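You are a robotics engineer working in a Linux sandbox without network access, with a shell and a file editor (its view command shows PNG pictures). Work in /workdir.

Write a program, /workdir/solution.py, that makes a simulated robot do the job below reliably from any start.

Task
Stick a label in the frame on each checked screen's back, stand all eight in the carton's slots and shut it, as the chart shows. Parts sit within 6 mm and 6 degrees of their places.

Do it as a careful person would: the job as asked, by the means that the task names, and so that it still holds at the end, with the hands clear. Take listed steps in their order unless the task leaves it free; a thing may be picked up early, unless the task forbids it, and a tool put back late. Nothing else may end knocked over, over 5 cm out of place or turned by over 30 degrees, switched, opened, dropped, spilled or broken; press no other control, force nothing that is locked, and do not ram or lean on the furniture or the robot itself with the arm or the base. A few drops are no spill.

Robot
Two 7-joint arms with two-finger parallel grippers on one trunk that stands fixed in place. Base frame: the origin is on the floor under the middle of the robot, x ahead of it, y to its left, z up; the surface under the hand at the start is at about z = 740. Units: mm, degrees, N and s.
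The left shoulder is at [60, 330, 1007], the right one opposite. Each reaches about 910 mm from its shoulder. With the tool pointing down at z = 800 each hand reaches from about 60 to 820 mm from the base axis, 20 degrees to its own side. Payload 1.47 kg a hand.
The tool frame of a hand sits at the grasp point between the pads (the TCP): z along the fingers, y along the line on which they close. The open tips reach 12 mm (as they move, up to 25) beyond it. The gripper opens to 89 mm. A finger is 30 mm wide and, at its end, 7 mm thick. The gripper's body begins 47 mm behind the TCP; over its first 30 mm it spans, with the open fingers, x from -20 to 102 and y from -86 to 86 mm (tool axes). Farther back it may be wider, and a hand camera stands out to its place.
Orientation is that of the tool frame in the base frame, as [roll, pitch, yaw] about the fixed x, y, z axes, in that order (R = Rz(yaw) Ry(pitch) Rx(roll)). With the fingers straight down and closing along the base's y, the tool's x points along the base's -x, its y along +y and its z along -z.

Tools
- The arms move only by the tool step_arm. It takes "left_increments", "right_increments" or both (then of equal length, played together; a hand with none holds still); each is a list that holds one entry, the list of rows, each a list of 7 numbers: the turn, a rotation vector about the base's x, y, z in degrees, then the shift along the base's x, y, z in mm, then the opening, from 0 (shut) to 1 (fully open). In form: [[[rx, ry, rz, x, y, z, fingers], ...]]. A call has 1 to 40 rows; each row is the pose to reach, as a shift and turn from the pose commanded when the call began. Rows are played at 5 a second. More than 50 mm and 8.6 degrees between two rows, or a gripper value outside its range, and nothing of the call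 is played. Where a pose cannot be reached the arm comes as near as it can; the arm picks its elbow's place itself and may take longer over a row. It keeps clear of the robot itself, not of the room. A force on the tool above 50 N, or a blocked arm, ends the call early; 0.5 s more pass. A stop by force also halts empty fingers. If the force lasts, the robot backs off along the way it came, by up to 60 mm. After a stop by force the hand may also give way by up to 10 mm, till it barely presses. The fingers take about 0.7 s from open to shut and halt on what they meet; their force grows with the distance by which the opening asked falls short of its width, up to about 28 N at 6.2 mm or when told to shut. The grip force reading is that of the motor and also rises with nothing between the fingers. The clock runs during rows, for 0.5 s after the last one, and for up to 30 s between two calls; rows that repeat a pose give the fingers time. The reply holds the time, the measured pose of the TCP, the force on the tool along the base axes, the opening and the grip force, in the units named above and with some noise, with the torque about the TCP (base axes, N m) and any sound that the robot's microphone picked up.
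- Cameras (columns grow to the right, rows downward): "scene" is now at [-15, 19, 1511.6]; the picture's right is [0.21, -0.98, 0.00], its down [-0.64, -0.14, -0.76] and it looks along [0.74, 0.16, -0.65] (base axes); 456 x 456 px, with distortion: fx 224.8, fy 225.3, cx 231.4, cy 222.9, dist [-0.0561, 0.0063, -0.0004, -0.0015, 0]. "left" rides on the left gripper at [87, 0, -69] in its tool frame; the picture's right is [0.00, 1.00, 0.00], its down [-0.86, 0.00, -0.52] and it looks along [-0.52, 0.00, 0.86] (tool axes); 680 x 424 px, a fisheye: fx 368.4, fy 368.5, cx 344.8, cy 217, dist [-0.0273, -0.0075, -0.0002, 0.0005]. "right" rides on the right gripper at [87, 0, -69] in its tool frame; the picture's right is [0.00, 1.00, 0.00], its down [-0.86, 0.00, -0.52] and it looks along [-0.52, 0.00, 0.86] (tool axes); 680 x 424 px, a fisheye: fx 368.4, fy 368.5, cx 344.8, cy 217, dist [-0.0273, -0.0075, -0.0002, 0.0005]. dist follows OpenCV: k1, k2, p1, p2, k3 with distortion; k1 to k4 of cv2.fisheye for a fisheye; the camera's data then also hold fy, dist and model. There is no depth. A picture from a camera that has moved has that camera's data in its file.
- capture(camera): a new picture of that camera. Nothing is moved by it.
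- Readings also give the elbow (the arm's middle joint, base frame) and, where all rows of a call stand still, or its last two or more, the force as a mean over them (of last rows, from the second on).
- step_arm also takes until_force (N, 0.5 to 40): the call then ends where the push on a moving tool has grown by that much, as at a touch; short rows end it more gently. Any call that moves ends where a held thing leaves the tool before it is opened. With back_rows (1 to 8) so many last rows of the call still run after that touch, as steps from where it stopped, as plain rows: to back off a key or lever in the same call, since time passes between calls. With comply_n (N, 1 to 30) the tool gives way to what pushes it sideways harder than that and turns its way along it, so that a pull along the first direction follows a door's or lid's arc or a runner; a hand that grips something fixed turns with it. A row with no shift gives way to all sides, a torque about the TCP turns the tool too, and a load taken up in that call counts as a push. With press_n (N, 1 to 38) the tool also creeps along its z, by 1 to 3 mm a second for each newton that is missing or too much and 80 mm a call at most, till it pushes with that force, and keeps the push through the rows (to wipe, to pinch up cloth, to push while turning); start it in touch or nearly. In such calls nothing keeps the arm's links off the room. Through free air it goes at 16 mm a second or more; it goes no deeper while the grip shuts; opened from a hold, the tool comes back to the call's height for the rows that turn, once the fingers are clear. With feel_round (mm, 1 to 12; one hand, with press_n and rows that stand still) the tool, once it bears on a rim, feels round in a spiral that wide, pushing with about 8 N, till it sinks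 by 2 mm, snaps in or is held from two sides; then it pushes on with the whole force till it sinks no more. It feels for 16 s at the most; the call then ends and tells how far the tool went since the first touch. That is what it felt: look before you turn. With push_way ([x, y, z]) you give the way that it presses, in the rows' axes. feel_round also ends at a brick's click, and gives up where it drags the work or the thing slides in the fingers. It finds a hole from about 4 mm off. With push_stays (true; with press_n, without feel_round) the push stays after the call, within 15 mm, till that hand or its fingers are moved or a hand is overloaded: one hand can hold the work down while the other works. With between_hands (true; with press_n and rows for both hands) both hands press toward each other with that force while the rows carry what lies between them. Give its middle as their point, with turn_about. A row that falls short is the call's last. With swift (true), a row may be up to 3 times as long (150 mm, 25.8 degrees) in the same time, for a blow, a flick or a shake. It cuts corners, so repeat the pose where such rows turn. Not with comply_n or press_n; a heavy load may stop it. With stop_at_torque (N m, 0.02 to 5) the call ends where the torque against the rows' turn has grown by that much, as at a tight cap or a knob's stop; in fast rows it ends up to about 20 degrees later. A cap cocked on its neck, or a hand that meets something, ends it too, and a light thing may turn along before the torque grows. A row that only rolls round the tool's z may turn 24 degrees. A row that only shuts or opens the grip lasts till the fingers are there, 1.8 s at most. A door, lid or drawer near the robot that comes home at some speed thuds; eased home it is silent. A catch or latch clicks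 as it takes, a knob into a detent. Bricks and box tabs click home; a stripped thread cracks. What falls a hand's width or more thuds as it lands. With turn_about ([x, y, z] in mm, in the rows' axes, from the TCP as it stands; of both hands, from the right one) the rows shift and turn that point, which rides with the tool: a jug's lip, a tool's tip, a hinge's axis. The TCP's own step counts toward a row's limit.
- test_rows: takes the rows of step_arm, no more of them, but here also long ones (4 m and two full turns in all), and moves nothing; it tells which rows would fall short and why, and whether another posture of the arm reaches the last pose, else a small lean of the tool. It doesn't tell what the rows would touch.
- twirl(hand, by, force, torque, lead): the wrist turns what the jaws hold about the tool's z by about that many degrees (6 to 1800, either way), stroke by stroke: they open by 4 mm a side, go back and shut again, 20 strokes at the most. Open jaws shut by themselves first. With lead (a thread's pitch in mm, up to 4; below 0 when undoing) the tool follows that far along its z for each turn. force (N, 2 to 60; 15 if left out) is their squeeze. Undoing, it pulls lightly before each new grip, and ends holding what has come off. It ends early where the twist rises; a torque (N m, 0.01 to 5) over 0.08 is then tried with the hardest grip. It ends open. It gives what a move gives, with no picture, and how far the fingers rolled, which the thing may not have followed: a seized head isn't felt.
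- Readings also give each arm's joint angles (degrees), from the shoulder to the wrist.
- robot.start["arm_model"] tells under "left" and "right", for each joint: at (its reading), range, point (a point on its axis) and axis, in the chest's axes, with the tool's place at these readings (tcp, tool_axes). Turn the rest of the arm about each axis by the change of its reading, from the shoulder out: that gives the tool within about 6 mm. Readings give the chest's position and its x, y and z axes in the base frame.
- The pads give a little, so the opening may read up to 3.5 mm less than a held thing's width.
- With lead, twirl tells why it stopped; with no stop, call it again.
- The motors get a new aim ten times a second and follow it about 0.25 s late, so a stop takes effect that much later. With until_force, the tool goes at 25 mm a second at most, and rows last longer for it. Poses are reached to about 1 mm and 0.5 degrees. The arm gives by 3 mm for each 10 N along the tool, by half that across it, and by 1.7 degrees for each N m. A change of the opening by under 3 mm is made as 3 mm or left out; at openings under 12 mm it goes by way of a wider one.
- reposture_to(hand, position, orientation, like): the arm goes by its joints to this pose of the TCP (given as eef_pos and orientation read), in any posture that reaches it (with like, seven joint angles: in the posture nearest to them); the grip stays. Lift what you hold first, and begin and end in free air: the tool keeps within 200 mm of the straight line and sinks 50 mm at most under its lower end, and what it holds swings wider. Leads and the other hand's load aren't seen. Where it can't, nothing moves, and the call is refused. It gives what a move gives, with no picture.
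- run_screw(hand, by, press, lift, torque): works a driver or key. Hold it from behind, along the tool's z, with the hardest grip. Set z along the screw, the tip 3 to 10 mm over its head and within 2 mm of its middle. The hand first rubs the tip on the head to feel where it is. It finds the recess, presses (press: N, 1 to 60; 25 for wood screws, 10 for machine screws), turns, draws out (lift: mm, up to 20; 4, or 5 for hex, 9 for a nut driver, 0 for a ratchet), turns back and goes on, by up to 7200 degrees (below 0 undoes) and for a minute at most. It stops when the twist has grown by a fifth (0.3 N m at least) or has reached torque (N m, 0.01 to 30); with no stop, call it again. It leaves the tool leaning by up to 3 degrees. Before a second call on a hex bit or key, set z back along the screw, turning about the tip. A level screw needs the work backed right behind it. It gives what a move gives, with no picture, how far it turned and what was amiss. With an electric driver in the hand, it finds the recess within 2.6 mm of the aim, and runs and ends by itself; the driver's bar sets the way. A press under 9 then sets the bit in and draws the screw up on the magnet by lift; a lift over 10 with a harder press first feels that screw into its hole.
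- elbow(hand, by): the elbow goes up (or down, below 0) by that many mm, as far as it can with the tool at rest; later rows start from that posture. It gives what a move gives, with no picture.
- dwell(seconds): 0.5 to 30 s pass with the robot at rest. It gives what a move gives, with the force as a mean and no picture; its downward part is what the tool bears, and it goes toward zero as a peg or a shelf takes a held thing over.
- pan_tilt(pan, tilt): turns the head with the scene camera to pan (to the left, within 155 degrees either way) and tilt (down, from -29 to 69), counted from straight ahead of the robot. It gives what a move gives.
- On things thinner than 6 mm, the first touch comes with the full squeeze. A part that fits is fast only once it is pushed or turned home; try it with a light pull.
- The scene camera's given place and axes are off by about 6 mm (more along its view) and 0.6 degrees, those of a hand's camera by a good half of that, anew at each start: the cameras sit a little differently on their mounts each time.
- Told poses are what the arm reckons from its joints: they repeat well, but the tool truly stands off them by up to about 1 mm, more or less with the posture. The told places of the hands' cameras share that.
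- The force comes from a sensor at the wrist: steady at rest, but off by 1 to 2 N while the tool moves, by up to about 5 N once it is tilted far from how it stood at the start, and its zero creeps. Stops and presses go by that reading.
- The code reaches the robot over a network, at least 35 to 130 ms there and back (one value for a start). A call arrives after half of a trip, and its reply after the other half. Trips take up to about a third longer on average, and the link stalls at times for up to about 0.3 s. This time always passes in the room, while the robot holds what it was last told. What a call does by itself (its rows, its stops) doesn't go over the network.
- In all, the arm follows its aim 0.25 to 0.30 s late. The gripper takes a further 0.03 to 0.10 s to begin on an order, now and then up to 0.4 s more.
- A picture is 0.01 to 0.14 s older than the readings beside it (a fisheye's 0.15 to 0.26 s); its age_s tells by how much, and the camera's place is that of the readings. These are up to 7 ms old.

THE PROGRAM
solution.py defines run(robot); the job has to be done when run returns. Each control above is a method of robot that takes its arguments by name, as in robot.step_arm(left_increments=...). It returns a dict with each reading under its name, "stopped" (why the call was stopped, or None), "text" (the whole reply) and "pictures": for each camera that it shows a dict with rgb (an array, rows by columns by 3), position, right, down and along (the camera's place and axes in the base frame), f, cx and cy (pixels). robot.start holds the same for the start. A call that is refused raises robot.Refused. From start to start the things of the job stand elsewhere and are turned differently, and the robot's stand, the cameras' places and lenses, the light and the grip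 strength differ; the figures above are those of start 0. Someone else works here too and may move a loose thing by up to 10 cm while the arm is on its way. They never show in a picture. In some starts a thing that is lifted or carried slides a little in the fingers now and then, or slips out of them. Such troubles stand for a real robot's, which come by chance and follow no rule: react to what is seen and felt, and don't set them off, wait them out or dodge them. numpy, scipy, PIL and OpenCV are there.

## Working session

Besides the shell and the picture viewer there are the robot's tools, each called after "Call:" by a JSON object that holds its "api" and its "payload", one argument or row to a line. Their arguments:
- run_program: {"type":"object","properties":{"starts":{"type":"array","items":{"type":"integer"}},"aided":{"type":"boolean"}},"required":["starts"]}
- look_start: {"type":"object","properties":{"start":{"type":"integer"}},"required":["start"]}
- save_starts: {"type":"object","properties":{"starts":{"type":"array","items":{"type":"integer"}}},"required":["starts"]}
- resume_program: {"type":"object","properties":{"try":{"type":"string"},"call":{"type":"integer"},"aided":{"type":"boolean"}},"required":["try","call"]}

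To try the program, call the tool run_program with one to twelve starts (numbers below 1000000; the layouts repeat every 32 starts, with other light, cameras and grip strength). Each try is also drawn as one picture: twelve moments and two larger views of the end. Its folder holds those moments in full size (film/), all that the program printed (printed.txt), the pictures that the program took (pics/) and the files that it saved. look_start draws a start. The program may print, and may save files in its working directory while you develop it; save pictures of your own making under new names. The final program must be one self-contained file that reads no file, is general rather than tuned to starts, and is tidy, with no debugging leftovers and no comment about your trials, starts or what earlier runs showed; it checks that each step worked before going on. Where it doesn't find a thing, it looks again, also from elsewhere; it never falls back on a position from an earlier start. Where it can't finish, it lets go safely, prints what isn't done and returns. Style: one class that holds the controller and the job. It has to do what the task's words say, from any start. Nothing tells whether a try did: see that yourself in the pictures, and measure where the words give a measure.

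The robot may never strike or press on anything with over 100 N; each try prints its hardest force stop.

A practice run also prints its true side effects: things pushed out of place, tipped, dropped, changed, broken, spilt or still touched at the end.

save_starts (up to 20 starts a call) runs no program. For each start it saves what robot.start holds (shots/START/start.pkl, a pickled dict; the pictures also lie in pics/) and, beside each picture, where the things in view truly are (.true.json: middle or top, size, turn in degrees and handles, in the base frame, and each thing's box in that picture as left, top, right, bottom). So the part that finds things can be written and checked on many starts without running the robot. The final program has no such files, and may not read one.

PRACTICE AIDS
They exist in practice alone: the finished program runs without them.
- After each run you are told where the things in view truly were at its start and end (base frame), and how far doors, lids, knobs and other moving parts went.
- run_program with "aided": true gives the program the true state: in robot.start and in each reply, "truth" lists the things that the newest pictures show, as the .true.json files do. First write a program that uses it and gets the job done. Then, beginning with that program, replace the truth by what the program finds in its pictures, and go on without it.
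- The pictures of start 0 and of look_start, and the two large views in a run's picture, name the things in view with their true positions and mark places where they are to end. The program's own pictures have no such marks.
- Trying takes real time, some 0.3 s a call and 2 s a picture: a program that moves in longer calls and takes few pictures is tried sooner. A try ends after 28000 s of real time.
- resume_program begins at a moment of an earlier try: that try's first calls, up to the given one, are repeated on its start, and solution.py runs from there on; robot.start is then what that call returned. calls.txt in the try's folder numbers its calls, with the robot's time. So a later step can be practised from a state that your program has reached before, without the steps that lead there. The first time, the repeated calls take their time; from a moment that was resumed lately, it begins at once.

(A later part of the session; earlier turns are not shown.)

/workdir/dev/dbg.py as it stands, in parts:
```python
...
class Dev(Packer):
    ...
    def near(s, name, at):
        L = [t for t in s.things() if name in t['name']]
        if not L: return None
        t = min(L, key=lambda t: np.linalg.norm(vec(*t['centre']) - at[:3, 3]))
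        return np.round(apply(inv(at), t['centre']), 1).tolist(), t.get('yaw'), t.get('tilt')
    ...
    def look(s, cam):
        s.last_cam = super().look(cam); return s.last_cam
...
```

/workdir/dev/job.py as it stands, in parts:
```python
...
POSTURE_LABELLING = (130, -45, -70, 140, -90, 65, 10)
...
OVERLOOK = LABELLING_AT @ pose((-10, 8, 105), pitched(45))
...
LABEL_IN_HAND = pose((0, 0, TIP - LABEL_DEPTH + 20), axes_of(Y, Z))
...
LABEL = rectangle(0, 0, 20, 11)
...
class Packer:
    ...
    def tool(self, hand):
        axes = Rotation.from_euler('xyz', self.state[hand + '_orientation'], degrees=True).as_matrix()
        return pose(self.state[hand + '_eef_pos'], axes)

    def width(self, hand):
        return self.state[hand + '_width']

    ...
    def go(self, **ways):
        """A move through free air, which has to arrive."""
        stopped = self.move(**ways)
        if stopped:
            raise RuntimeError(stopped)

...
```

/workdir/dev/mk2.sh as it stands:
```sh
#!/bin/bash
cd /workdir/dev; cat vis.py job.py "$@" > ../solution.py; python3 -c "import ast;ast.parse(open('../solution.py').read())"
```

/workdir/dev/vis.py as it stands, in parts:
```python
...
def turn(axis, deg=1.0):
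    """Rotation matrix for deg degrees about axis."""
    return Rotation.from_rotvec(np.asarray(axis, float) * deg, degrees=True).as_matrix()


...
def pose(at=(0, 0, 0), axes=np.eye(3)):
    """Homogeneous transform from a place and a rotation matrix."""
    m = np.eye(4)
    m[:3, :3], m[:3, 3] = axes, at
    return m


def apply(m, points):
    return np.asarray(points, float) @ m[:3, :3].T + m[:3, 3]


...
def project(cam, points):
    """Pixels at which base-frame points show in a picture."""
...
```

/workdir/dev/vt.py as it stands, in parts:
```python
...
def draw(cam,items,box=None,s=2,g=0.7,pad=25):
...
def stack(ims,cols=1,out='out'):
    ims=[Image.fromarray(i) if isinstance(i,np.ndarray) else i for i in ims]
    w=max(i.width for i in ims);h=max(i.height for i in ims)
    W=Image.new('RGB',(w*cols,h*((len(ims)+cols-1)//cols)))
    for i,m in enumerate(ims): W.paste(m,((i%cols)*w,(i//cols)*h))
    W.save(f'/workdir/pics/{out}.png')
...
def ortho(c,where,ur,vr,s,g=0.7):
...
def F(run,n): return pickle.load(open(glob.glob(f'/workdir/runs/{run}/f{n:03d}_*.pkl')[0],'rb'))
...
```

Call:
{"api": "resume_program", "payload": {
  "try": "067_start5",
  "call": 542,
  "aided": true
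}}

```text
start 5: the program ran to its end; ended at 1011 s after 70 calls; force stops 0; side effects: lcd is still touched; picture: runs/068_start5/film.png
truly, at the start (base frame, mm): checked screen middle [505.0, 430.0, 783.0], turned 0.0 degrees; stock label middle [587.0, -28.0, 815.0], turned -90.0 degrees; checked screen middle [535.0, 430.0, 783.0], turned 0.0 degrees; stock label middle [587.0, -60.0, 815.0], turned -90.0 degrees; checked screen middle [565.0, 430.0, 783.0], turned 0.0 degrees; stock label middle [587.0, -92.0, 815.0], turned -90.0 degrees; checked screen middle [595.0, 430.0, 783.0], turned 0.0 degrees; stock label middle [587.0, -124.0, 815.0], turned -90.0 degrees; checked screen middle [625.0, 430.0, 783.0], turned 0.0 degrees; stock label middle [587.0, -156.0, 815.0], turned -90.0 degrees; checked screen middle [655.0, 430.0, 783.0], turned 0.0 degrees; stock label middle [587.0, -188.0, 815.0], turned -90.0 degrees; checked screen middle [685.0, 430.0, 783.0], turned 0.0 degrees; stock label middle [587.0, -220.0, 815.0], turned -90.0 degrees; checked screen middle [715.0, 430.0, 783.0], turned 0.0 degrees; stock label middle [587.0, -252.0, 815.0], turned -90.0 degrees
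truly, at the end (base frame, mm): checked screen middle [710.0, 149.0, 781.0], turned 179.0 degrees; stock label middle [431.0, -59.0, 930.0], turned -88.0 degrees; checked screen middle [696.0, 150.0, 781.0], turned 179.0 degrees; checked screen middle [680.0, 150.0, 781.0], turned 179.0 degrees; checked screen middle [665.0, 150.0, 781.0], turned 179.0 degrees; checked screen middle [651.0, 150.0, 781.0], turned 179.0 degrees; checked screen middle [430.0, -68.0, 929.0], turned -90.0 degrees; slotted screen carton right dust flap middle [655.0, 47.0, 837.0], turned to 142.2 degrees (shut 0.0, open 150.0); slotted screen carton middle [656.0, 150.0, 781.0], turned -90.0 degrees; slotted screen carton left dust flap middle [655.0, 254.0, 837.0], turned to 142.2 degrees (shut 0.0, open 150.0); slotted screen carton lid middle [769.0, 150.0, 877.0], turned to 129.8 degrees (shut 0.0, open 175.0); slotted screen carton tuck flap middle [805.0, 150.0, 937.0], turned to 18.3 degrees (shut 4.0, open 90.0)
truly, parts that move: slotted screen carton right dust flap turns from 0 (shut) to 150 (open) degrees: 142.2 at the start, 142.2 to 142.2 on the way, 142.2 at the end; slotted screen carton lid turns from 0 (shut) to 175 (open) degrees: 129.8 at the start, 129.8 to 129.8 on the way, 129.8 at the end; slotted screen carton left dust flap turns from 0 (shut) to 150 (open) degrees: 142.2 at the start, 142.2 to 142.2 on the way, 142.2 at the end; slotted screen carton tuck flap turns from 4 (shut) to 90 (open) degrees: 18.3 at the start, 18.3 to 18.3 on the way, 18.3 at the end
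w31.9 t44 [2.0, 6.8, -15.7] y14;
w0.4 t45 [2.0, 6.8, -0.1] y14;
[2.4 6.6 0 0 0 17.5] 0.942213
['d4.4', 'T F3.6 z2.8 w24.0 |', 'T F3.8 z3.5 w24.0 |', 'T F3.4 z4.1 w24.0 |', 'T F4.0 z3.8 w24.0 |', 'T F4.5 z3.7 w24.0 |', 'T F3.9 z-0.9 w31.9 |'] [1 0.1 0 0 0 2] 0.94923955
```

```bash
cd /workdir/dev; ./mk2.sh dbg.py
```

```text
(no output)
```

Call:
{"api": "run_program", "payload": {
  "starts": [8,9,12,13],
  "aided": true
}}

```text
start 8: the program ran to its end; ended at 881 s after 551 calls; force stops 0; side effects: none; picture: runs/069_start8/film.png
truly, at the start (base frame, mm): checked screen middle [405.0, 280.0, 783.0], turned 0.0 degrees; stock label middle [487.0, -178.0, 815.0], turned -90.0 degrees; checked screen middle [435.0, 280.0, 783.0], turned 0.0 degrees; stock label middle [487.0, -210.0, 815.0], turned -90.0 degrees; checked screen middle [465.0, 280.0, 783.0], turned 0.0 degrees; stock label middle [487.0, -242.0, 815.0], turned -90.0 degrees; checked screen middle [495.0, 280.0, 783.0], turned 0.0 degrees; stock label middle [487.0, -274.0, 815.0], turned -90.0 degrees; checked screen middle [525.0, 280.0, 783.0], turned 0.0 degrees; stock label middle [487.0, -306.0, 815.0], turned -90.0 degrees; checked screen middle [555.0, 280.0, 783.0], turned 0.0 degrees; stock label middle [487.0, -338.0, 815.0], turned -90.0 degrees; checked screen middle [585.0, 280.0, 783.0], turned 0.0 degrees; stock label middle [487.0, -370.0, 815.0], turned -90.0 degrees; checked screen middle [615.0, 280.0, 783.0], turned 0.0 degrees; stock label middle [487.0, -402.0, 815.0], turned -90.0 degrees
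truly, at the end (base frame, mm): checked screen middle [610.0, -4.0, 781.0], turned 7.0 degrees; stock label middle [504.0, -3.0, 790.0], turned -136.0 degrees; checked screen middle [595.0, -3.0, 781.0], turned 10.0 degrees; stock label middle [518.0, -2.0, 790.0], turned 89.0 degrees; checked screen middle [580.0, -2.0, 781.0], turned 7.0 degrees; stock label middle [534.0, -2.0, 791.0], turned -73.0 degrees; checked screen middle [565.0, -3.0, 781.0], turned 7.0 degrees; stock label middle [548.0, -3.0, 791.0], turned 90.0 degrees; checked screen middle [550.0, -2.0, 781.0], turned 7.0 degrees; stock label middle [563.0, -3.0, 789.0], turned 90.0 degrees; checked screen middle [536.0, -2.0, 781.0], turned 8.0 degrees; checked screen middle [520.0, -2.0, 781.0], turned 7.0 degrees; checked screen middle [505.0, -2.0, 781.0], turned 7.0 degrees; stock label middle [608.0, -3.0, 794.0], turned -100.0 degrees; slotted screen carton left dust flap middle [555.0, 66.0, 824.0], turned to 1.0 degrees (shut 0.0, open 150.0); slotted screen carton lid middle [557.0, 0.0, 826.0], turned to -0.0 degrees (shut 0.0, open 175.0)
truly, parts that move: slotted screen carton left dust flap turns from 0 (shut) to 150 (open) degrees: 1 at the start, 1 to 1 on the way, 1 at the end; slotted screen carton lid turns from 0 (shut) to 175 (open) degrees: -0 at the start, -0 to -0 on the way, -0 at the end
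labels [-0.5 4.5 -0.5] [0.2 2.7 0] [-1.2 -1.7 -1] [-0.3 -0.5 -3.5] [0.3 0.8 0.5] [-0.6 1.5 0.5] [0 0.2 -0.5] [1 0.7 -0.5] rounds 11111111
low {'MAT': 0.98, 'other': 0.91, 'RACK_ROW': 0.71, 'LABEL_ROW': 1.0, 'LABEL': 0.95, 'SCREEN_TOP': 0.63, 'match': 0.93, 'SCREEN': 0.74} t=881
All eight screens are labelled and packed, and the carton is shut.

start 9: the program ran to its end; ended at 870 s after 550 calls; force stops 0; side effects: none; picture: runs/069_start9/film.png
truly, at the start (base frame, mm): checked screen middle [455.0, 330.0, 783.0], turned 0.0 degrees; stock label middle [537.0, -128.0, 815.0], turned -90.0 degrees; checked screen middle [485.0, 330.0, 783.0], turned 0.0 degrees; stock label middle [537.0, -160.0, 815.0], turned -90.0 degrees; checked screen middle [515.0, 330.0, 783.0], turned 0.0 degrees; stock label middle [537.0, -192.0, 815.0], turned -90.0 degrees; checked screen middle [545.0, 330.0, 783.0], turned 0.0 degrees; stock label middle [537.0, -224.0, 815.0], turned -90.0 degrees; checked screen middle [575.0, 330.0, 783.0], turned 0.0 degrees; stock label middle [537.0, -256.0, 815.0], turned -90.0 degrees; checked screen middle [605.0, 330.0, 783.0], turned 0.0 degrees; stock label middle [537.0, -288.0, 815.0], turned -90.0 degrees; checked screen middle [635.0, 330.0, 783.0], turned 0.0 degrees; stock label middle [537.0, -320.0, 815.0], turned -90.0 degrees; checked screen middle [665.0, 330.0, 783.0], turned 0.0 degrees; stock label middle [537.0, -352.0, 815.0], turned -90.0 degrees
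truly, at the end (base frame, mm): checked screen middle [660.0, 48.0, 781.0], turned 43.0 degrees; stock label middle [554.0, 49.0, 789.0], turned 90.0 degrees; checked screen middle [645.0, 49.0, 781.0], turned 42.0 degrees; stock label middle [568.0, 49.0, 789.0], turned 92.0 degrees; checked screen middle [630.0, 48.0, 781.0], turned 11.0 degrees; stock label middle [583.0, 49.0, 790.0], turned 90.0 degrees; checked screen middle [615.0, 48.0, 781.0], turned 44.0 degrees; stock label middle [598.0, 48.0, 790.0], turned 93.0 degrees; checked screen middle [600.0, 48.0, 781.0], turned 43.0 degrees; stock label middle [613.0, 49.0, 790.0], turned 90.0 degrees; checked screen middle [585.0, 48.0, 781.0], turned 43.0 degrees; checked screen middle [570.0, 50.0, 781.0], turned 42.0 degrees; checked screen middle [555.0, 49.0, 781.0], turned 44.0 degrees; slotted screen carton left dust flap middle [605.0, 116.0, 824.0], turned to 1.0 degrees (shut 0.0, open 150.0); slotted screen carton lid middle [607.0, 50.0, 826.0], turned to -0.0 degrees (shut 0.0, open 175.0); slotted screen carton tuck flap middle [540.0, 50.0, 815.0], turned to 4.5 degrees (shut 4.0, open 90.0)
truly, parts that move: slotted screen carton left dust flap turns from 0 (shut) to 150 (open) degrees: 1 at the start, 1 to 1 on the way, 1 at the end; slotted screen carton lid turns from 0 (shut) to 175 (open) degrees: -0 at the start, -0 to -0 on the way, -0 at the end; slotted screen carton tuck flap turns from 4 (shut) to 90 (open) degrees: 4.5 at the start, 4.5 to 4.5 on the way, 4.5 at the end
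labels [0.8 3.3 0.5] [0 1.5 -1] [0 -0.2 -1.5] [-0.5 0.3 -1] [0 0.5 -1] [-0.2 0.3 -2] [0.7 -0.3 -1] [0.2 -1 -0.5] rounds 11111111
low {'MAT': 0.91, 'other': 0.8, 'RACK_ROW': 0.72, 'LABEL_ROW': 0.95, 'LABEL': 0.82, 'SCREEN_TOP': 0.6, 'match': 0.89, 'SCREEN': 0.76} t=870
All eight screens are labelled and packed, and the carton is shut.

start 12: the program ran to its end; ended at 990 s after 588 calls; force stops 0; side effects: none; picture: runs/069_start12/film.png
truly, at the start (base frame, mm): checked screen middle [355.0, 380.0, 783.0], turned 0.0 degrees; stock label middle [437.0, -78.0, 815.0], turned -90.0 degrees; checked screen middle [385.0, 380.0, 783.0], turned 0.0 degrees; stock label middle [437.0, -110.0, 815.0], turned -90.0 degrees; checked screen middle [415.0, 380.0, 783.0], turned 0.0 degrees; stock label middle [437.0, -142.0, 815.0], turned -90.0 degrees; checked screen middle [445.0, 380.0, 783.0], turned 0.0 degrees; stock label middle [437.0, -174.0, 815.0], turned -90.0 degrees; checked screen middle [475.0, 380.0, 783.0], turned 0.0 degrees; stock label middle [437.0, -206.0, 815.0], turned -90.0 degrees; checked screen middle [505.0, 380.0, 783.0], turned 0.0 degrees; stock label middle [437.0, -238.0, 815.0], turned -90.0 degrees; checked screen middle [535.0, 380.0, 783.0], turned 0.0 degrees; stock label middle [437.0, -270.0, 815.0], turned -90.0 degrees; checked screen middle [565.0, 380.0, 783.0], turned 0.0 degrees; stock label middle [437.0, -302.0, 815.0], turned -90.0 degrees
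truly, at the end (base frame, mm): checked screen middle [560.0, 99.0, 781.0], turned 3.0 degrees; stock label middle [454.0, 100.0, 790.0], turned -90.0 degrees; checked screen middle [545.0, 100.0, 781.0], turned 3.0 degrees; stock label middle [468.0, 100.0, 790.0], turned 89.0 degrees; checked screen middle [530.0, 100.0, 781.0], turned 3.0 degrees; stock label middle [483.0, 100.0, 791.0], turned -89.0 degrees; checked screen middle [515.0, 98.0, 781.0], turned 3.0 degrees; stock label middle [498.0, 100.0, 788.0], turned 86.0 degrees; checked screen middle [500.0, 100.0, 781.0], turned 3.0 degrees; checked screen middle [485.0, 99.0, 781.0], turned 3.0 degrees; checked screen middle [470.0, 100.0, 781.0], turned 3.0 degrees; checked screen middle [456.0, 100.0, 781.0], turned 3.0 degrees; slotted screen carton left dust flap middle [505.0, 166.0, 824.0], turned to 1.0 degrees (shut 0.0, open 150.0); slotted screen carton tuck flap middle [440.0, 100.0, 815.0], turned to 4.5 degrees (shut 4.0, open 90.0); slotted screen carton lid middle [507.0, 100.0, 826.0], turned to -0.0 degrees (shut 0.0, open 175.0); slotted screen carton right dust flap middle [505.0, 34.0, 824.0], turned to 1.0 degrees (shut 0.0, open 150.0)
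truly, parts that move: slotted screen carton left dust flap turns from 0 (shut) to 150 (open) degrees: 1 at the start, 1 to 1 on the way, 1 at the end; slotted screen carton tuck flap turns from 4 (shut) to 90 (open) degrees: 4.5 at the start, 4.5 to 4.5 on the way, 4.5 at the end; slotted screen carton lid turns from 0 (shut) to 175 (open) degrees: -0 at the start, -0 to -0 on the way, -0 at the end; slotted screen carton right dust flap turns from 0 (shut) to 150 (open) degrees: 1 at the start, 1 to 1 on the way, 1 at the end
!! t=321 k=3 pick_label/pick_label row 6 (right hand): the held thing left the tool; th [] w 8.0 0.4 at [[416.7, -208.2, 926.7]]
!! t=332 k=3 pick_screen row 5 (left hand): the held thing left the tool; the [] w 0.0 0.4 at [[444.6, 338.9, 891.0]]
!! t=356 k=3 stick_label/stick_label/secure_screen/inspect_screen slide [-4.2 2.1 -0.1]
!! t=370 k=3 stick_label/stick_label/secure_screen/return_screen/lower_screen row 18 (left hand): F changed by as much as was aske [] w 2.9 0.4 at [[443.1, 327.5, 840.8]]
!! t=562 k=4 stow_screen/lower_screen row 4 (left hand): F changed by as much as was asked [] w 2.9 31.5 at [[500.1, 59.0, 904.8]]
!! t=703 k=6 pick_label/pick_label row 4 (right hand): the held thing left the tool; th [] w 8.0 0.4 at [[416.8, -112.2, 901.3]]
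labels [-1.3 1.8 0] [3.7 -10.3 -16] [0 0.5 -0.5] [-0.1 -1 -2.5] [0.2 -1 -1.5] [-0.6 1.2 1] [-0.3 0.5 0.5] [0.5 0.5 0.5] rounds 10111111
low {'MAT': 0.89, 'other': 0.77, 'RACK_ROW': 0.84, 'LABEL_ROW': 0.89, 'LABEL': 0.82, 'SCREEN_TOP': 0.63, 'match': 0.36, 'SCREEN': 0.72} t=990
Not done: the label on screen 2 is off its frame.

start 13: the program ran to its end; ended at 997 s after 605 calls; force stops 0; side effects: none; picture: runs/069_start13/film.png
truly, at the start (base frame, mm): checked screen middle [505.0, 280.0, 783.0], turned 0.0 degrees; stock label middle [587.0, -178.0, 815.0], turned -90.0 degrees; checked screen middle [535.0, 280.0, 783.0], turned 0.0 degrees; stock label middle [587.0, -210.0, 815.0], turned -90.0 degrees; checked screen middle [565.0, 280.0, 783.0], turned 0.0 degrees; stock label middle [587.0, -242.0, 815.0], turned -90.0 degrees; checked screen middle [595.0, 280.0, 783.0], turned 0.0 degrees; stock label middle [587.0, -274.0, 815.0], turned -90.0 degrees; checked screen middle [625.0, 280.0, 783.0], turned 0.0 degrees; stock label middle [587.0, -306.0, 815.0], turned -90.0 degrees; checked screen middle [655.0, 280.0, 783.0], turned 0.0 degrees; stock label middle [587.0, -338.0, 815.0], turned -90.0 degrees; checked screen middle [685.0, 280.0, 783.0], turned 0.0 degrees; stock label middle [587.0, -370.0, 815.0], turned -90.0 degrees; checked screen middle [715.0, 280.0, 783.0], turned 0.0 degrees; stock label middle [587.0, -402.0, 815.0], turned -90.0 degrees
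truly, at the end (base frame, mm): checked screen middle [710.0, 0.0, 781.0], turned 32.0 degrees; stock label middle [604.0, 0.0, 790.0], turned 89.0 degrees; checked screen middle [696.0, 0.0, 781.0], turned 32.0 degrees; stock label middle [618.0, 0.0, 790.0], turned -93.0 degrees; checked screen middle [680.0, 0.0, 781.0], turned 32.0 degrees; stock label middle [633.0, 0.0, 789.0], turned 90.0 degrees; checked screen middle [665.0, 0.0, 781.0], turned 33.0 degrees; stock label middle [648.0, 1.0, 788.0], turned 90.0 degrees; checked screen middle [650.0, 2.0, 781.0], turned 32.0 degrees; stock label middle [663.0, -1.0, 790.0], turned -90.0 degrees; checked screen middle [635.0, 2.0, 781.0], turned 32.0 degrees; checked screen middle [620.0, 1.0, 781.0], turned 31.0 degrees; checked screen middle [605.0, 0.0, 781.0], turned 30.0 degrees; slotted screen carton left dust flap middle [655.0, 67.0, 824.0], turned to 1.0 degrees (shut 0.0, open 150.0); slotted screen carton tuck flap middle [590.0, 1.0, 815.0], turned to 4.5 degrees (shut 4.0, open 90.0); slotted screen carton lid middle [657.0, 1.0, 826.0], turned to -0.0 degrees (shut 0.0, open 175.0)
truly, parts that move: slotted screen carton left dust flap turns from 0 (shut) to 150 (open) degrees: 142 at the start, 0.9 to 142.1 on the way, 1 at the end; slotted screen carton right dust flap turns from 0 (shut) to 150 (open) degrees: 142 at the start, 35.7 to 156 on the way, 35.7 at the end; slotted screen carton lid turns from 0 (shut) to 175 (open) degrees: 127.8 at the start, -0 to 128.9 on the way, -0 at the end; slotted screen carton tuck flap turns from 4 (shut) to 90 (open) degrees: 18.4 at the start, -8 to 18.4 on the way, 4.5 at the end
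!! t=209 k=1 stow_screen/lower_screen row 4 (left hand): F changed by as much as was asked [] w 2.8 32.0 at [[696.5, -33.9, 906.3]]
!! t=219 k=1 stow_screen/secure_screen/inspect_screen slide [-0.9 -8.9 6.4]
!! t=233 k=1 stow_screen/secure_screen/return_screen/lower_screen row 18 (left hand): F changed by as much as was aske [] w 2.8 32.0 at [[535.1, 242.4, 843.0]]
labels [0.3 0.2 0] [-0.3 -0.2 -0.5] [0.7 0.3 0.5] [0 0.2 1.5] [1 -1.8 -2] [1 -1 -1] [0.2 0 0] [-0.5 0.3 -1.5] rounds 10111111
low {'MAT': 0.61, 'other': 0.84, 'RACK_ROW': 0.7, 'LABEL_ROW': 0.88, 'LABEL': 0.98, 'SCREEN_TOP': 0.63, 'match': 0.93, 'SCREEN': 0.72} t=997
All eight screens are labelled and packed, and the carton is shut.
```

```bash
cd /workdir/runs; grep -h "^X\|^TRUE\|^LABEL" 069_start12/log.txt | sed -n 1,6p | cut -c1-250;  grep -h "^X\|^TRUE\|^LABEL" 069_start13/log.txt | sed -n 4,6p | cut -c1-250; for s in 8 9; do grep -h "^X\|^TRUE\|^LABEL" 069_start$s/log.txt | sed -n 1,6p | cut -c1-250; done; awk '/STATE cycle1/{f=1} /STATE cycle2/{f=0} f' 069_start12/log.txt | sed 's/stick_label\/stick_label\///; s/lay_label\/lay_label/lay/' | cut -c1-140 | grep -v "left \[\|push" | head -40
```

```text
X d6.8 T F3.6 z3.6 w24.9 | n F0.6 z2.0 w23.6 | T F4.0 z-0.0 w31.5 |
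LABEL 0 lean 0 held [0 1.9 0] inhand [0 -3.2 0.5] 0.94 -> label [-1.3 1.8 0] 0.95
TRUE screen [0.3, -0.4, -1.9] 0 label [-2.0 1.8 0] t0
X d-0.5 n F0.9 z6.9 w23.9 | T F4.2 z0.3 w31.9 |
LABEL 1 lean 0 held [-0.3 1.6 -0.3] inhand [7.3 -8.8 -28.5] 0.62 -> label [3.7 -10.3 -16] 0.94
TRUE screen [-0.3, -0.7, -1.5] 0 label [4.0 -10.2 -15] t1
X d6.8 n F0.3 z1.9 w24.0 | T F4.0 z-0.5 w32.0 |
LABEL 1 lean 25 held [-4.2 -0.3 -0.6] inhand [0 -0.2 -1] 0.94 -> label [-0.3 -0.2 -0.5] 0.95
TRUE screen [-0.3, -0.0, -1.8] 1 label [-0.1 -0.3 -1] t0
X d7.6 T F3.6 z4.4 w24.4 | n F-0.3 z2.4 w24.4 | T F3.9 z-0.1 w32.4 |
LABEL 0 lean 0 held [-2 3.3 -0.4] inhand [-0.8 -4 1] 0.94 -> label [-0.5 4.5 -0.5] 0.94
TRUE screen [0.1, -3.4, -1.2] 0 label [0.0 4.8 1] t0
X d5.9 T F3.6 z3.8 w24.8 | n F0.9 z2.7 w23.7 | T F3.9 z0.7 w31.6 |
LABEL 1 lean 0 held [-1.7 3.3 -0.3] inhand [0.9 -3 2.5] 0.94 -> label [0.2 2.7 0] 0.94
TRUE screen [0.9, -3.5, -1.7] 1 label [-0.1 3.8 1] t0
X d8.0 T F3.3 z4.6 w24.8 | n F1.0 z2.4 w23.7 | T F4.0 z0.4 w31.7 |
LABEL 0 lean 0 held [-1 3.2 -0.2] inhand [-1.2 -4.3 1.5] 0.93 -> label [0.8 3.3 0.5] 0.94
TRUE screen [-0.2, -2.8, -1.2] -0 label [0.0 3.8 1] t0
X d6.7 T F3.3 z4.7 w24.3 | n F0.3 z2.6 w24.3 | T F4.2 z-0.1 w32.3 |
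LABEL 1 lean 0 held [-0.7 2.9 -0.4] inhand [0.1 -2.3 -1.5] 0.94 -> label [0 1.5 -1] 0.94
TRUE screen [-0.5, -2.7, -1.5] 1 label [-1.0 1.8 -1] t0
STATE cycle1 t=113.5
t=115.0 pick_label/pick_label repost right err [-0.2 -0.1 0.6 0 -0.1 0] [67, -77, -56, 170, -97, 63, -18]
t=116.5 pick_label/pick_label right [401.2, -268.9, 876.1] err [0.8 -0.2 -1.1 0 -0.1 0] F [ 0.78  1.02 -0.94] w 23.6 q [65, -73, -72, 176, -
  fit 16 LABEL [436.3 -269.3 815.5 0 0 -0.3] share 1.00
t=118.8 pick_label/pick_label right [403.0, -271.0, 834.3] err [-0.2 0.2 -0.6 0 0 -0.1] F [ 0.3  1.  -0.6] w 23.6 q [69, -69, -85, 175, -132
t=121.5 pick_label/pick_label right [416.4, -269.8, 855.1] err [1 -0.2 -0.2 0.1 0.3 0.2] F [ 0.3  1.  -0.8] w 23.6 q [70, -70, -80, 172, -12
t=123.0 pick_label/pick_label right [416.5, -270.0, 855.2] err [0.8 -0.1 -0.2 0.1 0.3 0.2] F [ 0.31  1.05 -0.78] w 0.4 q [70, -70, -80, 172,
t=125.0 pick_label/pick_label right [415.7, -270.4, 946.3] err [0.4 0.2 -1 0.1 0.3 0.2] F [ 0.6  0.9 -0.6] w 0.4 q [67, -77, -56, 170, -97, 
t=127.4 pick_screen repost left err [0.8 -1 0 -0.3 0 -0.1] [-7, -22, 0, 133, 0, 69, -97]
  fit 17 SCREEN_TOP [383.9 378.7 783 69.4 -69.3 -69.2] share 0.67
t=140.5 present repost right err [0.2 0 -0.3 0 0.2 -0.2] [111, -42, -48, 140, -79, 72, 6]
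  match 18 [-8.6 -0.7 0 0 0 -16] score 0.36
  match 19 [7.3 -8.8 0 0 0 -28.5] score 0.62
t=154.2 secure_screen/inspect_screen/inspect_screen right [420.0, -60.0, 1035.1] err [0 0.1 -0.1 0 -0.2 0.2] F [ 0.36  1.41 -0.68] w 0.4 q [
  fit 20 SCREEN [429.3 -65.9 928.8 0.7 0.1 -0.2] share 0.88
  slide 1.8 0.2 [-0.3 1.9 -0.2]
t=156.4 lay right [404.4, -73.2, 984.8] err [-0.1 -0.4 -0.1 0.2 -0.2 0.1] F [-0.4  1.2 -0.5] w 0.4 q [98, -68, -64, 158, -104, 45, 1]
t=157.9 lay right [404.9, -73.0, 973.4] err [-0.1 0.2 0.1 -0.3 -0.2 0] F [-0.4  1.3 -0.2] w 0.4 q [99, -67, -66, 159, -108, 45, 3]
t=159.2 lay right [405.0, -73.1, 973.5] err [-0.2 0.3 0 -0.3 -0.2 0] F [-0.4   1.21 -0.31] w 23.9 q [99, -67, -66, 159, -108, 45, 3]
t=161.9 lay right [415.4, -72.5, 958.2] err [1 1.1 -1.3 0 0 -0.1] F [-0.3  0.7  3. ] w 23.9 q [108, -69, -70, 144, -69, 52, -16]
t=163.8 lay right [421.7, -72.5, 956.5] err [1.4 0.6 -2 -0.4 -0.1 0.1] F [-0.61 -0.07  4.39] w 23.9 q [114, -71, -73, 135, -55, 61, -21]
t=167.4 lay right [421.7, -72.9, 957.6] err [2 0.9 -3.9 -0.3 -0.2 0.1] F [-1.77  0.35  1.96] w 31.5 q [114, -71, -73, 135, -55, 61, -21]
t=168.8 lay/raise_hand right [421.8, -73.0, 957.3] err [0.3 1 -1.1 -0.4 -0.2 0.1] F [-1.8  0.4  2.6] w 31.9 q [114, -71, -73, 135, -55, 61, 
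t=170.9 lay right [410.0, -60.3, 956.6] err [-0.5 1 0.1 -0.1 -0.1 0.1] F [-0.31  0.34  0.05] w 31.9 q [132, -50, -75, 120, -48, 80, -15]
t=182.5 lay/raise_hand right [409.7, -60.3, 959.0] err [-0.5 0.7 -0.5 -0.1 -0.1 0.1] F [-0.2  0.5  0. ] w 31.9 q [132, -49, -75, 120, -48, 8
X d-0.5 n F0.9 z6.9 w23.9 | T F4.2 z0.3 w31.9 |
t=184.8 label_on_screen/inspect_screen/inspect_screen right [420.4, -59.6, 1035.1] err [0.4 0.4 0.2 0 0.1 0.1] F [ 0.33  1.51 -0.51] w 31.9 
  fit 21 SCREEN [429.3 -66.3 929.6 0.9 0.2 -0.3] share 0.72
  slide 1.4 0.3 [-0.3 1.6 -0.3]
  match 22 [3.7 -10.3 0 0 0 -16] score 0.94
LABEL 1 lean 0 held [-0.3 1.6 -0.3] inhand [7.3 -8.8 -28.5] 0.62 -> label [3.7 -10.3 -16] 0.94
TRUE screen [-0.3, -0.7, -1.5] 0 label [4.0 -10.2 -15] t1
t=188.3 stow_screen/park_right right [430.1, -200.5, 1019.8] err [-0.5 -0.1 0.2 0 0.4 0.1] F [ 0.5  1.3 -0.4] w 31.9 q [90, -70, -45, 156, -
  fit 23 other [506.9 98.9 824 0 0 0.4] share 0.92
  fit 24 other [506.9 98.7 824 0 0 0.3] share 0.82
```

```bash
cd /workdir/dev; cat > e20.py <<'EOF'
from vt import *
ims=[]
for n in (11,18,19):
    try: d=F('069_start12',n)
    except Exception as e: print(e); continue
    if 'shades' not in d: print(n,'no'); continue
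    c=d['cam']; uv=project(c,apply(d['prior'],[0,0,0])); u,v=int(uv[0]),int(uv[1])
    ims.append(draw(c,[(LABEL,d['prior'])],box=(u-110,v-90,u+110,v+90),s=2))
    ims.append(ortho(c,d['prior'],(-35,35),(-30,30),6))
    print(n,c.get('age_s'))
stack(ims,2)
EOF
python3 e20.py; grep -n "match 1[0-9]\|inspect_label" ../runs/069_start12/log.txt | head -12 | cut -c1-210
```

```text
11 no
18 0.191
19 0.196
29:t=41.1 stick_label/stick_label/inspect_label/inspect_label left [490.7, -21.3, 986.3] err [0.3 0.1 -0.6 0 -0.3 0] F [ 2.19 -0.68 -0.83] w 2.9 q [-9, 18, 26, 126, 98, 75, -100]
30:  match 10 [0 -3.2 0 0 0 0.5] score 0.94
31:t=43.5 stick_label/stick_label/inspect_label/inspect_label left [469.5, -20.5, 928.7] err [0.4 0.2 -0.4 0.2 -0.1 0.3] F [ 2.4 -0.7 -1.1] w 2.9 q [-9, 24, 26, 130, 99, 74, -64]
68:  match 13 [-1.3 1.8 0 0 0 0] score 0.95
99:t=147.9 stick_label/stick_label/inspect_label/inspect_label left [490.2, -21.3, 986.0] err [0.1 0.3 -0.1 0.2 -0.1 -0.2] F [ 2.61 -1.14 -0.88] w 2.9 q [-6, 17, 23, 127, 99, 75, -100]
100:  match 18 [-8.6 -0.7 0 0 0 -16] score 0.36
101:t=149.7 stick_label/stick_label/inspect_label/inspect_label left [496.8, -16.3, 978.3] err [-0.6 0.2 -0.1 0.3 -0.1 0.2] F [ 2.67 -1.05 -0.95] w 2.9 q [-6, 19, 22, 126, 98, 75, -100]
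102:  match 19 [7.3 -8.8 0 0 0 -28.5] score 0.62
103:t=152.8 stick_label/stick_label/inspect_label/inspect_label left [468.8, -20.8, 927.8] err [-0.4 -0.7 -0.1 0.2 0 0.2] F [ 2.6 -1.3 -0.7] w 2.9 q [-8, 24, 25, 130, 99, 74, -64]
158:t=237.3 stick_label/stick_label/inspect_label/inspect_label left [490.8, -21.4, 986.5] err [0.6 0.6 0.1 -0.3 0.2 -0.2] F [ 2.48 -1.38 -0.89] w 2.9 q [-4, 17, 21, 127, 99, 76, -100]
160:t=239.8 stick_label/stick_label/inspect_label/inspect_label left [470.0, -20.5, 928.8] err [0 0.3 0.2 -0.4 0.1 0] F [ 2.6 -1.6 -0.9] w 2.9 q [-5, 24, 22, 130, 100, 76, -64]
238:t=351.4 stick_label/stick_label/inspect_label/inspect_label left [491.2, -23.7, 986.0] err [0.8 -0.3 0.4 -0.1 0.4 0.1] F [ 2.43 -1.68 -1.31] w 2.9 q [0, 17, 17, 127, 100, 77, -100]
```

View /workdir/pics/out.png

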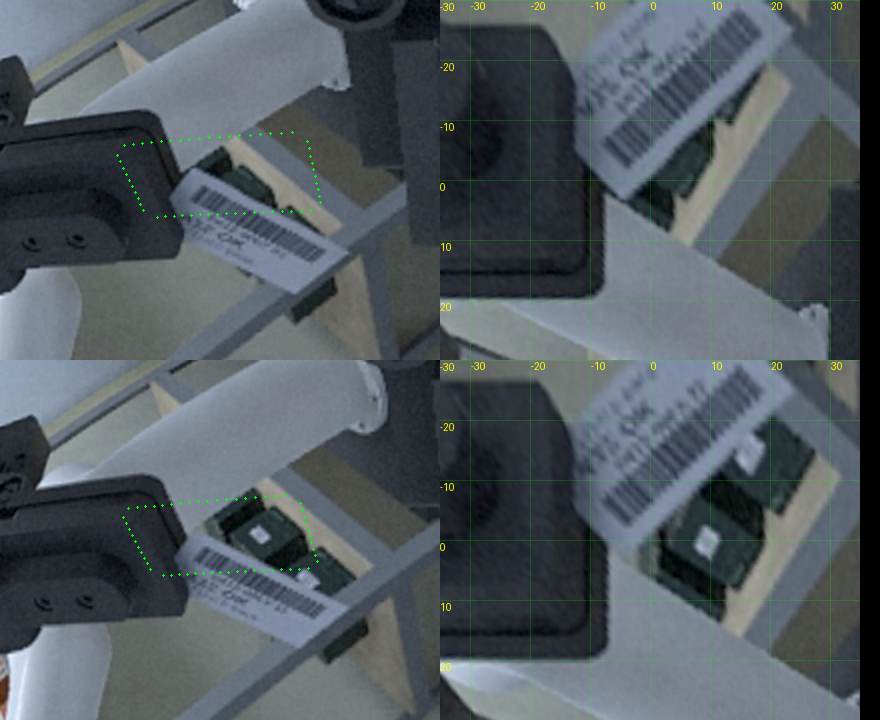

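```bash
cd /workdir/dev; awk '$2>=113 && $2<=150' ../runs/069_start12/calls.txt | tr '\n' ';'; cat > x11.py <<'EOF'
class Exp(Dev):
    def work(self):
        self.opening['left'] = 16; self.opening['right'] = 0
        self.look('right'); hand = self.tool('right') @ LABEL_IN_HAND
        c, yaw, t = self.near('label', hand)
        print(f'w{self.width("right")} t{t} {c} y{yaw + 90:.0f};')
def run(robot):
    Exp(robot).work()
EOF
./mk2.sh dbg.py x11.py; ls ../runs/069_start12/pics | head -30 | tr '\n' ' '
```

```text
68 113.5 s step_arm;69 113.7 s capture;70 115.0 s reposture_to;71 116.5 s step_arm;72 116.6 s capture;73 118.8 s step_arm;74 121.5 s step_arm;75 123.0 s step_arm;76 125.0 s step_arm;77 127.4 s reposture_to;78 130.1 s step_arm;79 130.3 s capture;80 132.0 s step_arm;81 133.9 s step_arm;82 135.4 s step_arm;83 137.5 s step_arm;84 138.9 s reposture_to;85 140.5 s reposture_to;86 145.6 s step_arm;87 147.9 s step_arm;88 148.1 s capture;89 149.7 s step_arm;90 149.8 s capture;000_left.json 000_left.png 000_right.json 000_right.png 000_scene.json 000_scene.png 001_scene.json 001_scene.png 003_left.json 003_left.png 005_right.json 005_right.png 010_right.json 010_right.png 019_left.json 019_left.png 030_left.json 030_left.png 034_right.json 034_right.png 073_right.json 073_right.png 078_left.json 078_left.png 086_left.json 086_left.png 090_right.json 090_right.png 099_left.json 099_left.png 
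```

```bash
cd /workdir/dev; cat > x11.py <<'EOF'
class Exp(Dev):
    def work(self):
        print(self.state['stopped'], self.tool('right')[:3, 3], self.state['right_orientation'])
        self.opening['left'] = 0; self.opening['right'] = 0
        def st():
            self.look('right'); hand = self.tool('right') @ LABEL_IN_HAND
            c, yaw, t = self.near('label', hand)
            print(f'w{self.width("right")} t{t} {c} y{yaw + 90:.0f};', self.state['stopped'], self.tool('right')[:3, 3], self.state['right_orientation'])
        st()
        for i in range(2):
            angles = Rotation.from_matrix(OVERLOOK[:3, :3]).as_euler('xyz', degrees=True)
            self.state = self.robot.reposture_to(hand='right', position=OVERLOOK[:3, 3].tolist(), orientation=angles.tolist(), like=list(POSTURE_LABELLING))
            st()
def run(robot):
    Exp(robot).work()
EOF
./mk2.sh dbg.py x11.py; cd ../runs; for d in 0[2-6]*_start*; do [ -f $d/calls.txt ] && awk -v d=$d 'p=="reposture_to" && $4=="reposture_to" {print d, $1, $2} {p=$4}' $d/calls.txt; done | tr '\n' ';'; echo; grep -h "left the tool" 0[2-6]*_start*/printed.txt | grep -c "right hand"; grep "left the tool" 0[2-6]*_start*/printed.txt | sed -E 's/\/printed.txt:!!//; s/the held thing.*\] w/ w/' | cut -c1-150
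```

```text
021_start1 3 7.8;021_start12 3 8.6;021_start2 3 6.9;021_start3 3 7.8;021_start4 3 6.8;021_start5 3 7.5;031_start5 8 17.2;031_start5 14 29.8;031_start5 20 42.0;031_start5 26 53.9;031_start5 32 67.0;031_start5 38 79.0;031_start5 44 89.9;031_start5 50 100.5;031_start5 56 111.0;031_start5 62 121.7;031_start5 68 133.7;031_start5 74 147.0;031_start5 80 161.6;031_start5 86 173.6;031_start5 92 185.2;031_start5 98 197.8;031_start5 104 208.9;031_start5 110 219.7;031_start5 116 230.6;031_start5 122 241.5;031_start5 128 252.5;031_start5 134 264.5;031_start5 140 278.1;031_start5 146 290.9;031_start5 152 304.1;031_start5 158 317.9;031_start5 164 328.9;031_start5 170 339.9;031_start5 176 351.0;031_start5 182 362.1;031_start5 188 373.3;031_start5 194 384.7;031_start5 200 396.5;031_start5 206 409.3;031_start5 212 421.7;031_start5 218 433.5;031_start5 224 446.1;031_start5 230 457.1;031_start5 236 468.2;031_start5 242 479.4;031_start5 248 490.6;031_start5 254 502.1;031_start5 260 513.8;033_start4 34 47.8;069_start12 85 140.5;
43
021_start1 lift 16.6 ['stopped in row 5 (right hand): the held thing left the tool;'] [355.2, 429.5, 898.7] [418.1, -28.5, 912.6] 0.0 0.4
021_start12 lift 17.8 ['stopped in row 6 (right hand): the held thing left the tool;'] [355.3, 379.8, 912.9] [417.3, -77.7, 926.2] 2.9 0.4
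024_start13 t=241 do_job stopped in row 4 (right hand): the held thing left the tool; the comma [] 8.0 0.4
025_start13 t=18 k=0 pick_label/pick_label stopped in row 4 (right hand):  w 15.6 0.4 at [[567.0, -401.4, 904.4]]
026_start12 t=61 k=0 stick_label/stick_label/lay_label stopped in row 6 (right hand):  w 2.9 14.1 at [[430.4, -57.0, 954.7]]
026_start12 t=140 k=1 stick_label/stick_label/lay_label stopped in row 3 (right hand):  w 2.9 14.1 at [[431.9, -57.7, 962.7]]
026_start12 t=378 k=4 stick_label/stick_label/lay_label stopped in row 3 (right hand):  w 2.9 16.0 at [[431.0, -58.2, 962.9]]
026_start12 t=379 k=4 stick_label/stick_label/lay_label stopped in row 1 (right hand):  w 2.9 12.7 at [[430.9, -57.1, 962.8]]
026_start12 t=461 k=5 stick_label/stick_label/lay_label stopped in row 6 (right hand):  w 2.9 14.4 at [[431.1, -57.4, 955.5]]
026_start5 t=60 k=0 stick_label/stick_label/lay_label stopped in row 1 (right hand):  w 2.9 14.7 at [[430.6, -58.8, 963.5]]
026_start5 t=144 k=1 stick_label/stick_label/lay_label stopped in row 6 (right hand):  w 2.9 13.6 at [[430.6, -59.2, 955.0]]
026_start5 t=228 k=2 stick_label/stick_label/lay_label stopped in row 3 (right hand):  w 2.9 12.8 at [[431.4, -59.1, 965.3]]
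028_start12 t=70 k=0 stick_label/stick_label/lay_label stopped in row 4 (right hand):  w 2.9 14.1 at [[426.1, -56.3, 956.8]]
028_start12 t=448 k=4 stick_label/stick_label/lay_label stopped in row 4 (right hand):  w 2.9 14.1 at [[425.1, -60.0, 957.0]]
028_start12 t=636 k=6 stick_label/stick_label/lay_label stopped in row 4 (right hand):  w 2.9 16.0 at [[426.3, -58.5, 957.5]]
028_start12 t=704 k=7 pick_label/pick_label stopped in row 4 (right hand):  w 8.0 0.4 at [[419.9, -80.6, 896.9]]
028_start5 t=344 k=3 stick_label/stick_label/lay_label/push stopped in row 1 (right hand):  w 2.9 13.6 at [[426.2, -59.6, 956.4]]
029_start1 t=64 k=0 stick_label/stick_label/lay_label stopped in row 6 (right hand):  w 2.9 14.3 at [[414.5, -55.3, 956.3]]
029_start1 t=287 k=3 pick_label/pick_label stopped in row 5 (right hand):  w 7.9 0.4 at [[416.8, -156.5, 906.9]]
029_start1 t=429 k=4 stick_label/stick_label/lay_label stopped in row 6 (right hand):  w 2.9 14.1 at [[414.3, -61.4, 956.6]]
029_start1 repost present ['stopped (right hand): the held thing left the tool; the commanded pose is now the measured']
029_start1/printed.txt:Stopped: stopped (right hand): the held thing left the tool; the commanded pose is now the measured one.
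029_start12 t=391 k=4 pick_label/pick_label stopped in row 5 (right hand):  w 8.0 0.4 at [[418.0, -175.3, 906.8]]
030_start14 t=19 k=0 pick_label/pick_label stopped in row 7 (right hand):  w 16.5 0.3 at [[466.1, -251.8, 944.5]]
030_start14 t=68 k=0 stick_label/stick_label/lay_label stopped in row 2 (right hand):  w 2.7 24.0 at [[420.5, -58.7, 959.9]]
030_start14 t=176 k=1 stick_label/stick_label/lay_label stopped in row 2 (right hand):  w 2.7 20.0 at [[417.8, -56.9, 957.6]]
030_start14 t=368 k=3 stick_label/stick_label/lay_label/push stopped in row 4 (right hand):  w 2.7 20.0 at [[418.8, -59.0, 955.8]]
030_start14 t=445 k=4 pick_screen stopped in row 5 (left hand):  w 0.0 0.3 at [[524.8, 388.9, 893.9]]
035_start4 t=76 k=0 return_label/lay_label/press_label/push stopped in row 2 (right hand):  w 15.6 26.4 at [[493.8, -323.2, 839.8]]
035_start4 t=118 k=0 return_label stopped in row 2 (right hand):  w 15.6 24.3 at [[493.9, -226.7, 840.6]]
036_start14 t=166 k=1 stick_label/stick_label/raise_hand stopped in row 2 (right hand):  w 2.7 24.0 at [[420.1, -60.3, 959.4]]
036_start14 t=272 k=2 stick_label/stick_label/raise_hand stopped in row 2 (right hand):  w 2.7 24.0 at [[422.1, -63.4, 958.3]]
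036_start14 t=681 k=6 stick_label/stick_label/raise_hand stopped in row 2 (right hand):  w 2.7 24.0 at [[421.7, -58.6, 959.0]]
036_start4 t=521 k=5 pick_label/pick_label stopped in row 7 (right hand):  w 8.0 0.4 at [[466.4, -293.5, 942.8]]
037_start36 t=16 k=0 pick_label/pick_label row 6 (right hand):  w 16.3 0.5 at [[469.5, -451.0, 930.1]]
038_start7 t=283 k=2 stick_label/stick_label/lay_label row 5 (right hand):  w 2.9 13.7 at [[413.9, -59.8, 956.9]]
039_start36 t=16 k=0 pick_label/pick_label row 3 (right hand):  w 16.3 0.5 at [[469.6, -451.3, 891.0]]
039_start4 t=124 k=1 pick_label/pick_label row 3 (right hand):  w 8.0 0.4 at [[468.8, -419.1, 891.4]]
039_start4 t=784 k=7 pick_label/pick_label row 4 (right hand):  w 8.0 0.4 at [[465.5, -229.3, 897.6]]
040_start36 t=187 k=1 pick_screen row 5 (left hand):  w 0.0 0.5 at [[435.6, 190.5, 891.0]]
040_start36 t=342 k=2 pick_label/pick_label row 6 (right hand):  w 7.9 0.5 at [[468.0, -387.9, 919.6]]
040_start4 t=340 k=2 pick_screen row 7 (left hand):  w 0.0 0.4 at [[464.6, 189.8, 919.4]]
040_start4 t=537 k=3 stick_label/stick_label/lay_label/lay_label/press_label row 4 (right hand):  w 2.9 14.1 at [[412.9, -61.3, 956.8]]
063_start7 t=856 k=0 pick_label/pick_label row 6 (right hand):  w 88.8 0.5 at [[468.1, -78.8, 923.1]]
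069_start12 t=321 k=3 pick_label/pick_label row 6 (right hand):  w 8.0 0.4 at [[416.7, -208.2, 926.7]]
069_start12 t=332 k=3 pick_screen row 5 (left hand):  w 0.0 0.4 at [[444.6, 338.9, 891.0]]
069_start12 t=703 k=6 pick_label/pick_label row 4 (right hand):  w 8.0 0.4 at [[416.8, -112.2, 901.3]]
```

Call:
{"api": "resume_program", "payload": {
  "try": "069_start12",
  "call": 83,
  "aided": true
}}

```text
start 12: the program ran to its end; ended at 141 s after 5 calls; force stops 0; side effects: lcd is still touched; lcd label is still touched; picture: runs/070_start12/film.png
truly, at the start (base frame, mm): checked screen middle [355.0, 380.0, 783.0], turned 0.0 degrees; stock label middle [437.0, -78.0, 815.0], turned -90.0 degrees; checked screen middle [385.0, 380.0, 783.0], turned 0.0 degrees; stock label middle [437.0, -110.0, 815.0], turned -90.0 degrees; checked screen middle [415.0, 380.0, 783.0], turned 0.0 degrees; stock label middle [437.0, -142.0, 815.0], turned -90.0 degrees; checked screen middle [445.0, 380.0, 783.0], turned 0.0 degrees; stock label middle [437.0, -174.0, 815.0], turned -90.0 degrees; checked screen middle [475.0, 380.0, 783.0], turned 0.0 degrees; stock label middle [437.0, -206.0, 815.0], turned -90.0 degrees; checked screen middle [505.0, 380.0, 783.0], turned 0.0 degrees; stock label middle [437.0, -238.0, 815.0], turned -90.0 degrees; checked screen middle [535.0, 380.0, 783.0], turned 0.0 degrees; stock label middle [437.0, -270.0, 815.0], turned -90.0 degrees; checked screen middle [565.0, 380.0, 783.0], turned 0.0 degrees; stock label middle [437.0, -302.0, 815.0], turned -90.0 degrees
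truly, at the end (base frame, mm): checked screen middle [560.0, 99.0, 781.0], turned 0.0 degrees; stock label middle [437.0, -78.0, 815.0], turned -90.0 degrees; checked screen middle [385.0, 380.0, 883.0], turned -9.0 degrees; stock label middle [437.0, -110.0, 815.0], turned -90.0 degrees; checked screen middle [415.0, 380.0, 783.0], turned 0.0 degrees; stock label middle [437.0, -142.0, 815.0], turned -90.0 degrees; checked screen middle [445.0, 380.0, 783.0], turned 0.0 degrees; stock label middle [437.0, -174.0, 815.0], turned -90.0 degrees; checked screen middle [475.0, 380.0, 783.0], turned 0.0 degrees; stock label middle [437.0, -206.0, 815.0], turned -90.0 degrees; checked screen middle [505.0, 380.0, 783.0], turned 0.0 degrees; stock label middle [437.0, -238.0, 815.0], turned -90.0 degrees; checked screen middle [535.0, 380.0, 783.0], turned 0.0 degrees; stock label middle [446.0, -69.0, 1008.0], turned -108.0 degrees; checked screen middle [565.0, 380.0, 783.0], turned 0.0 degrees; stock label middle [558.0, 100.0, 792.0], turned -58.0 degrees
None [ 415.7 -270.4  945.7] [135.1, -0.4, 89.8]
w0.4 t45 [0.1, 0.3, -0.2] y-2; None [ 415.7 -270.4  945.7] [135.1, -0.4, 89.8]
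w2.1 t45 [3.0, -10.2, -0.7] y-20; stopped (right hand): the held thing left the tool; the commanded pose is now the measured one [ 445.1 -185.   979.9] [134.9, 0.5, 88.8]
w0.4 t45 [2.4, -9.6, 0.1] y-18; None [ 419.8  -59.4 1035.1] [135.1, -0.1, 90.0]
```

```bash
cd /workdir/dev; cat > x11.py <<'EOF'
class Exp(Dev):
    def work(self):
        self.opening['left'] = 0; self.opening['right'] = 0
        def st(name):
            self.look('right'); hand = self.tool('right') @ LABEL_IN_HAND
            c, yaw, t = self.near('label', hand)
            print(name, f'w{self.width("right")} t{t} {c} y{yaw + 90:.0f};', self.state['stopped'])
        def by(*d): return [pose(d) @ self.aim['right']]
        self.go(right=[7], rest=2); self.go(right=[2.5], rest=2); st('open')
        self.go(right=[2.5], rest=20); st('idle')
        self.go(right=by(0, 0, 40), mm=15, rest=1); st('up')
        self.go(right=by(0, 40, 0), mm=5, rest=1); st('+y slow')
        self.go(right=by(0, -40, 0), mm=5, rest=1); st('-y slow')
        self.go(right=by(0, 40, 0), mm=20, rest=1); st('+y 20')
        self.go(right=by(0, -40, 0), mm=20, rest=1); st('-y 20')
        self.go(right=by(0, 40, 0), mm=40, rest=1); st('+y 40')
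        self.go(right=by(0, -40, 0), mm=40, rest=1); st('-y 40')
        self.go(right=[self.aim['right'] @ pose(axes=turn(Y, 15))], deg=5, rest=1); st('turn +15')
        self.go(right=[self.aim['right'] @ pose(axes=turn(Y, -30))], deg=5, rest=1); st('turn -30')
def run(robot):
    Exp(robot).work()
EOF
./mk2.sh dbg.py x11.py
```

```text
(no output)
```

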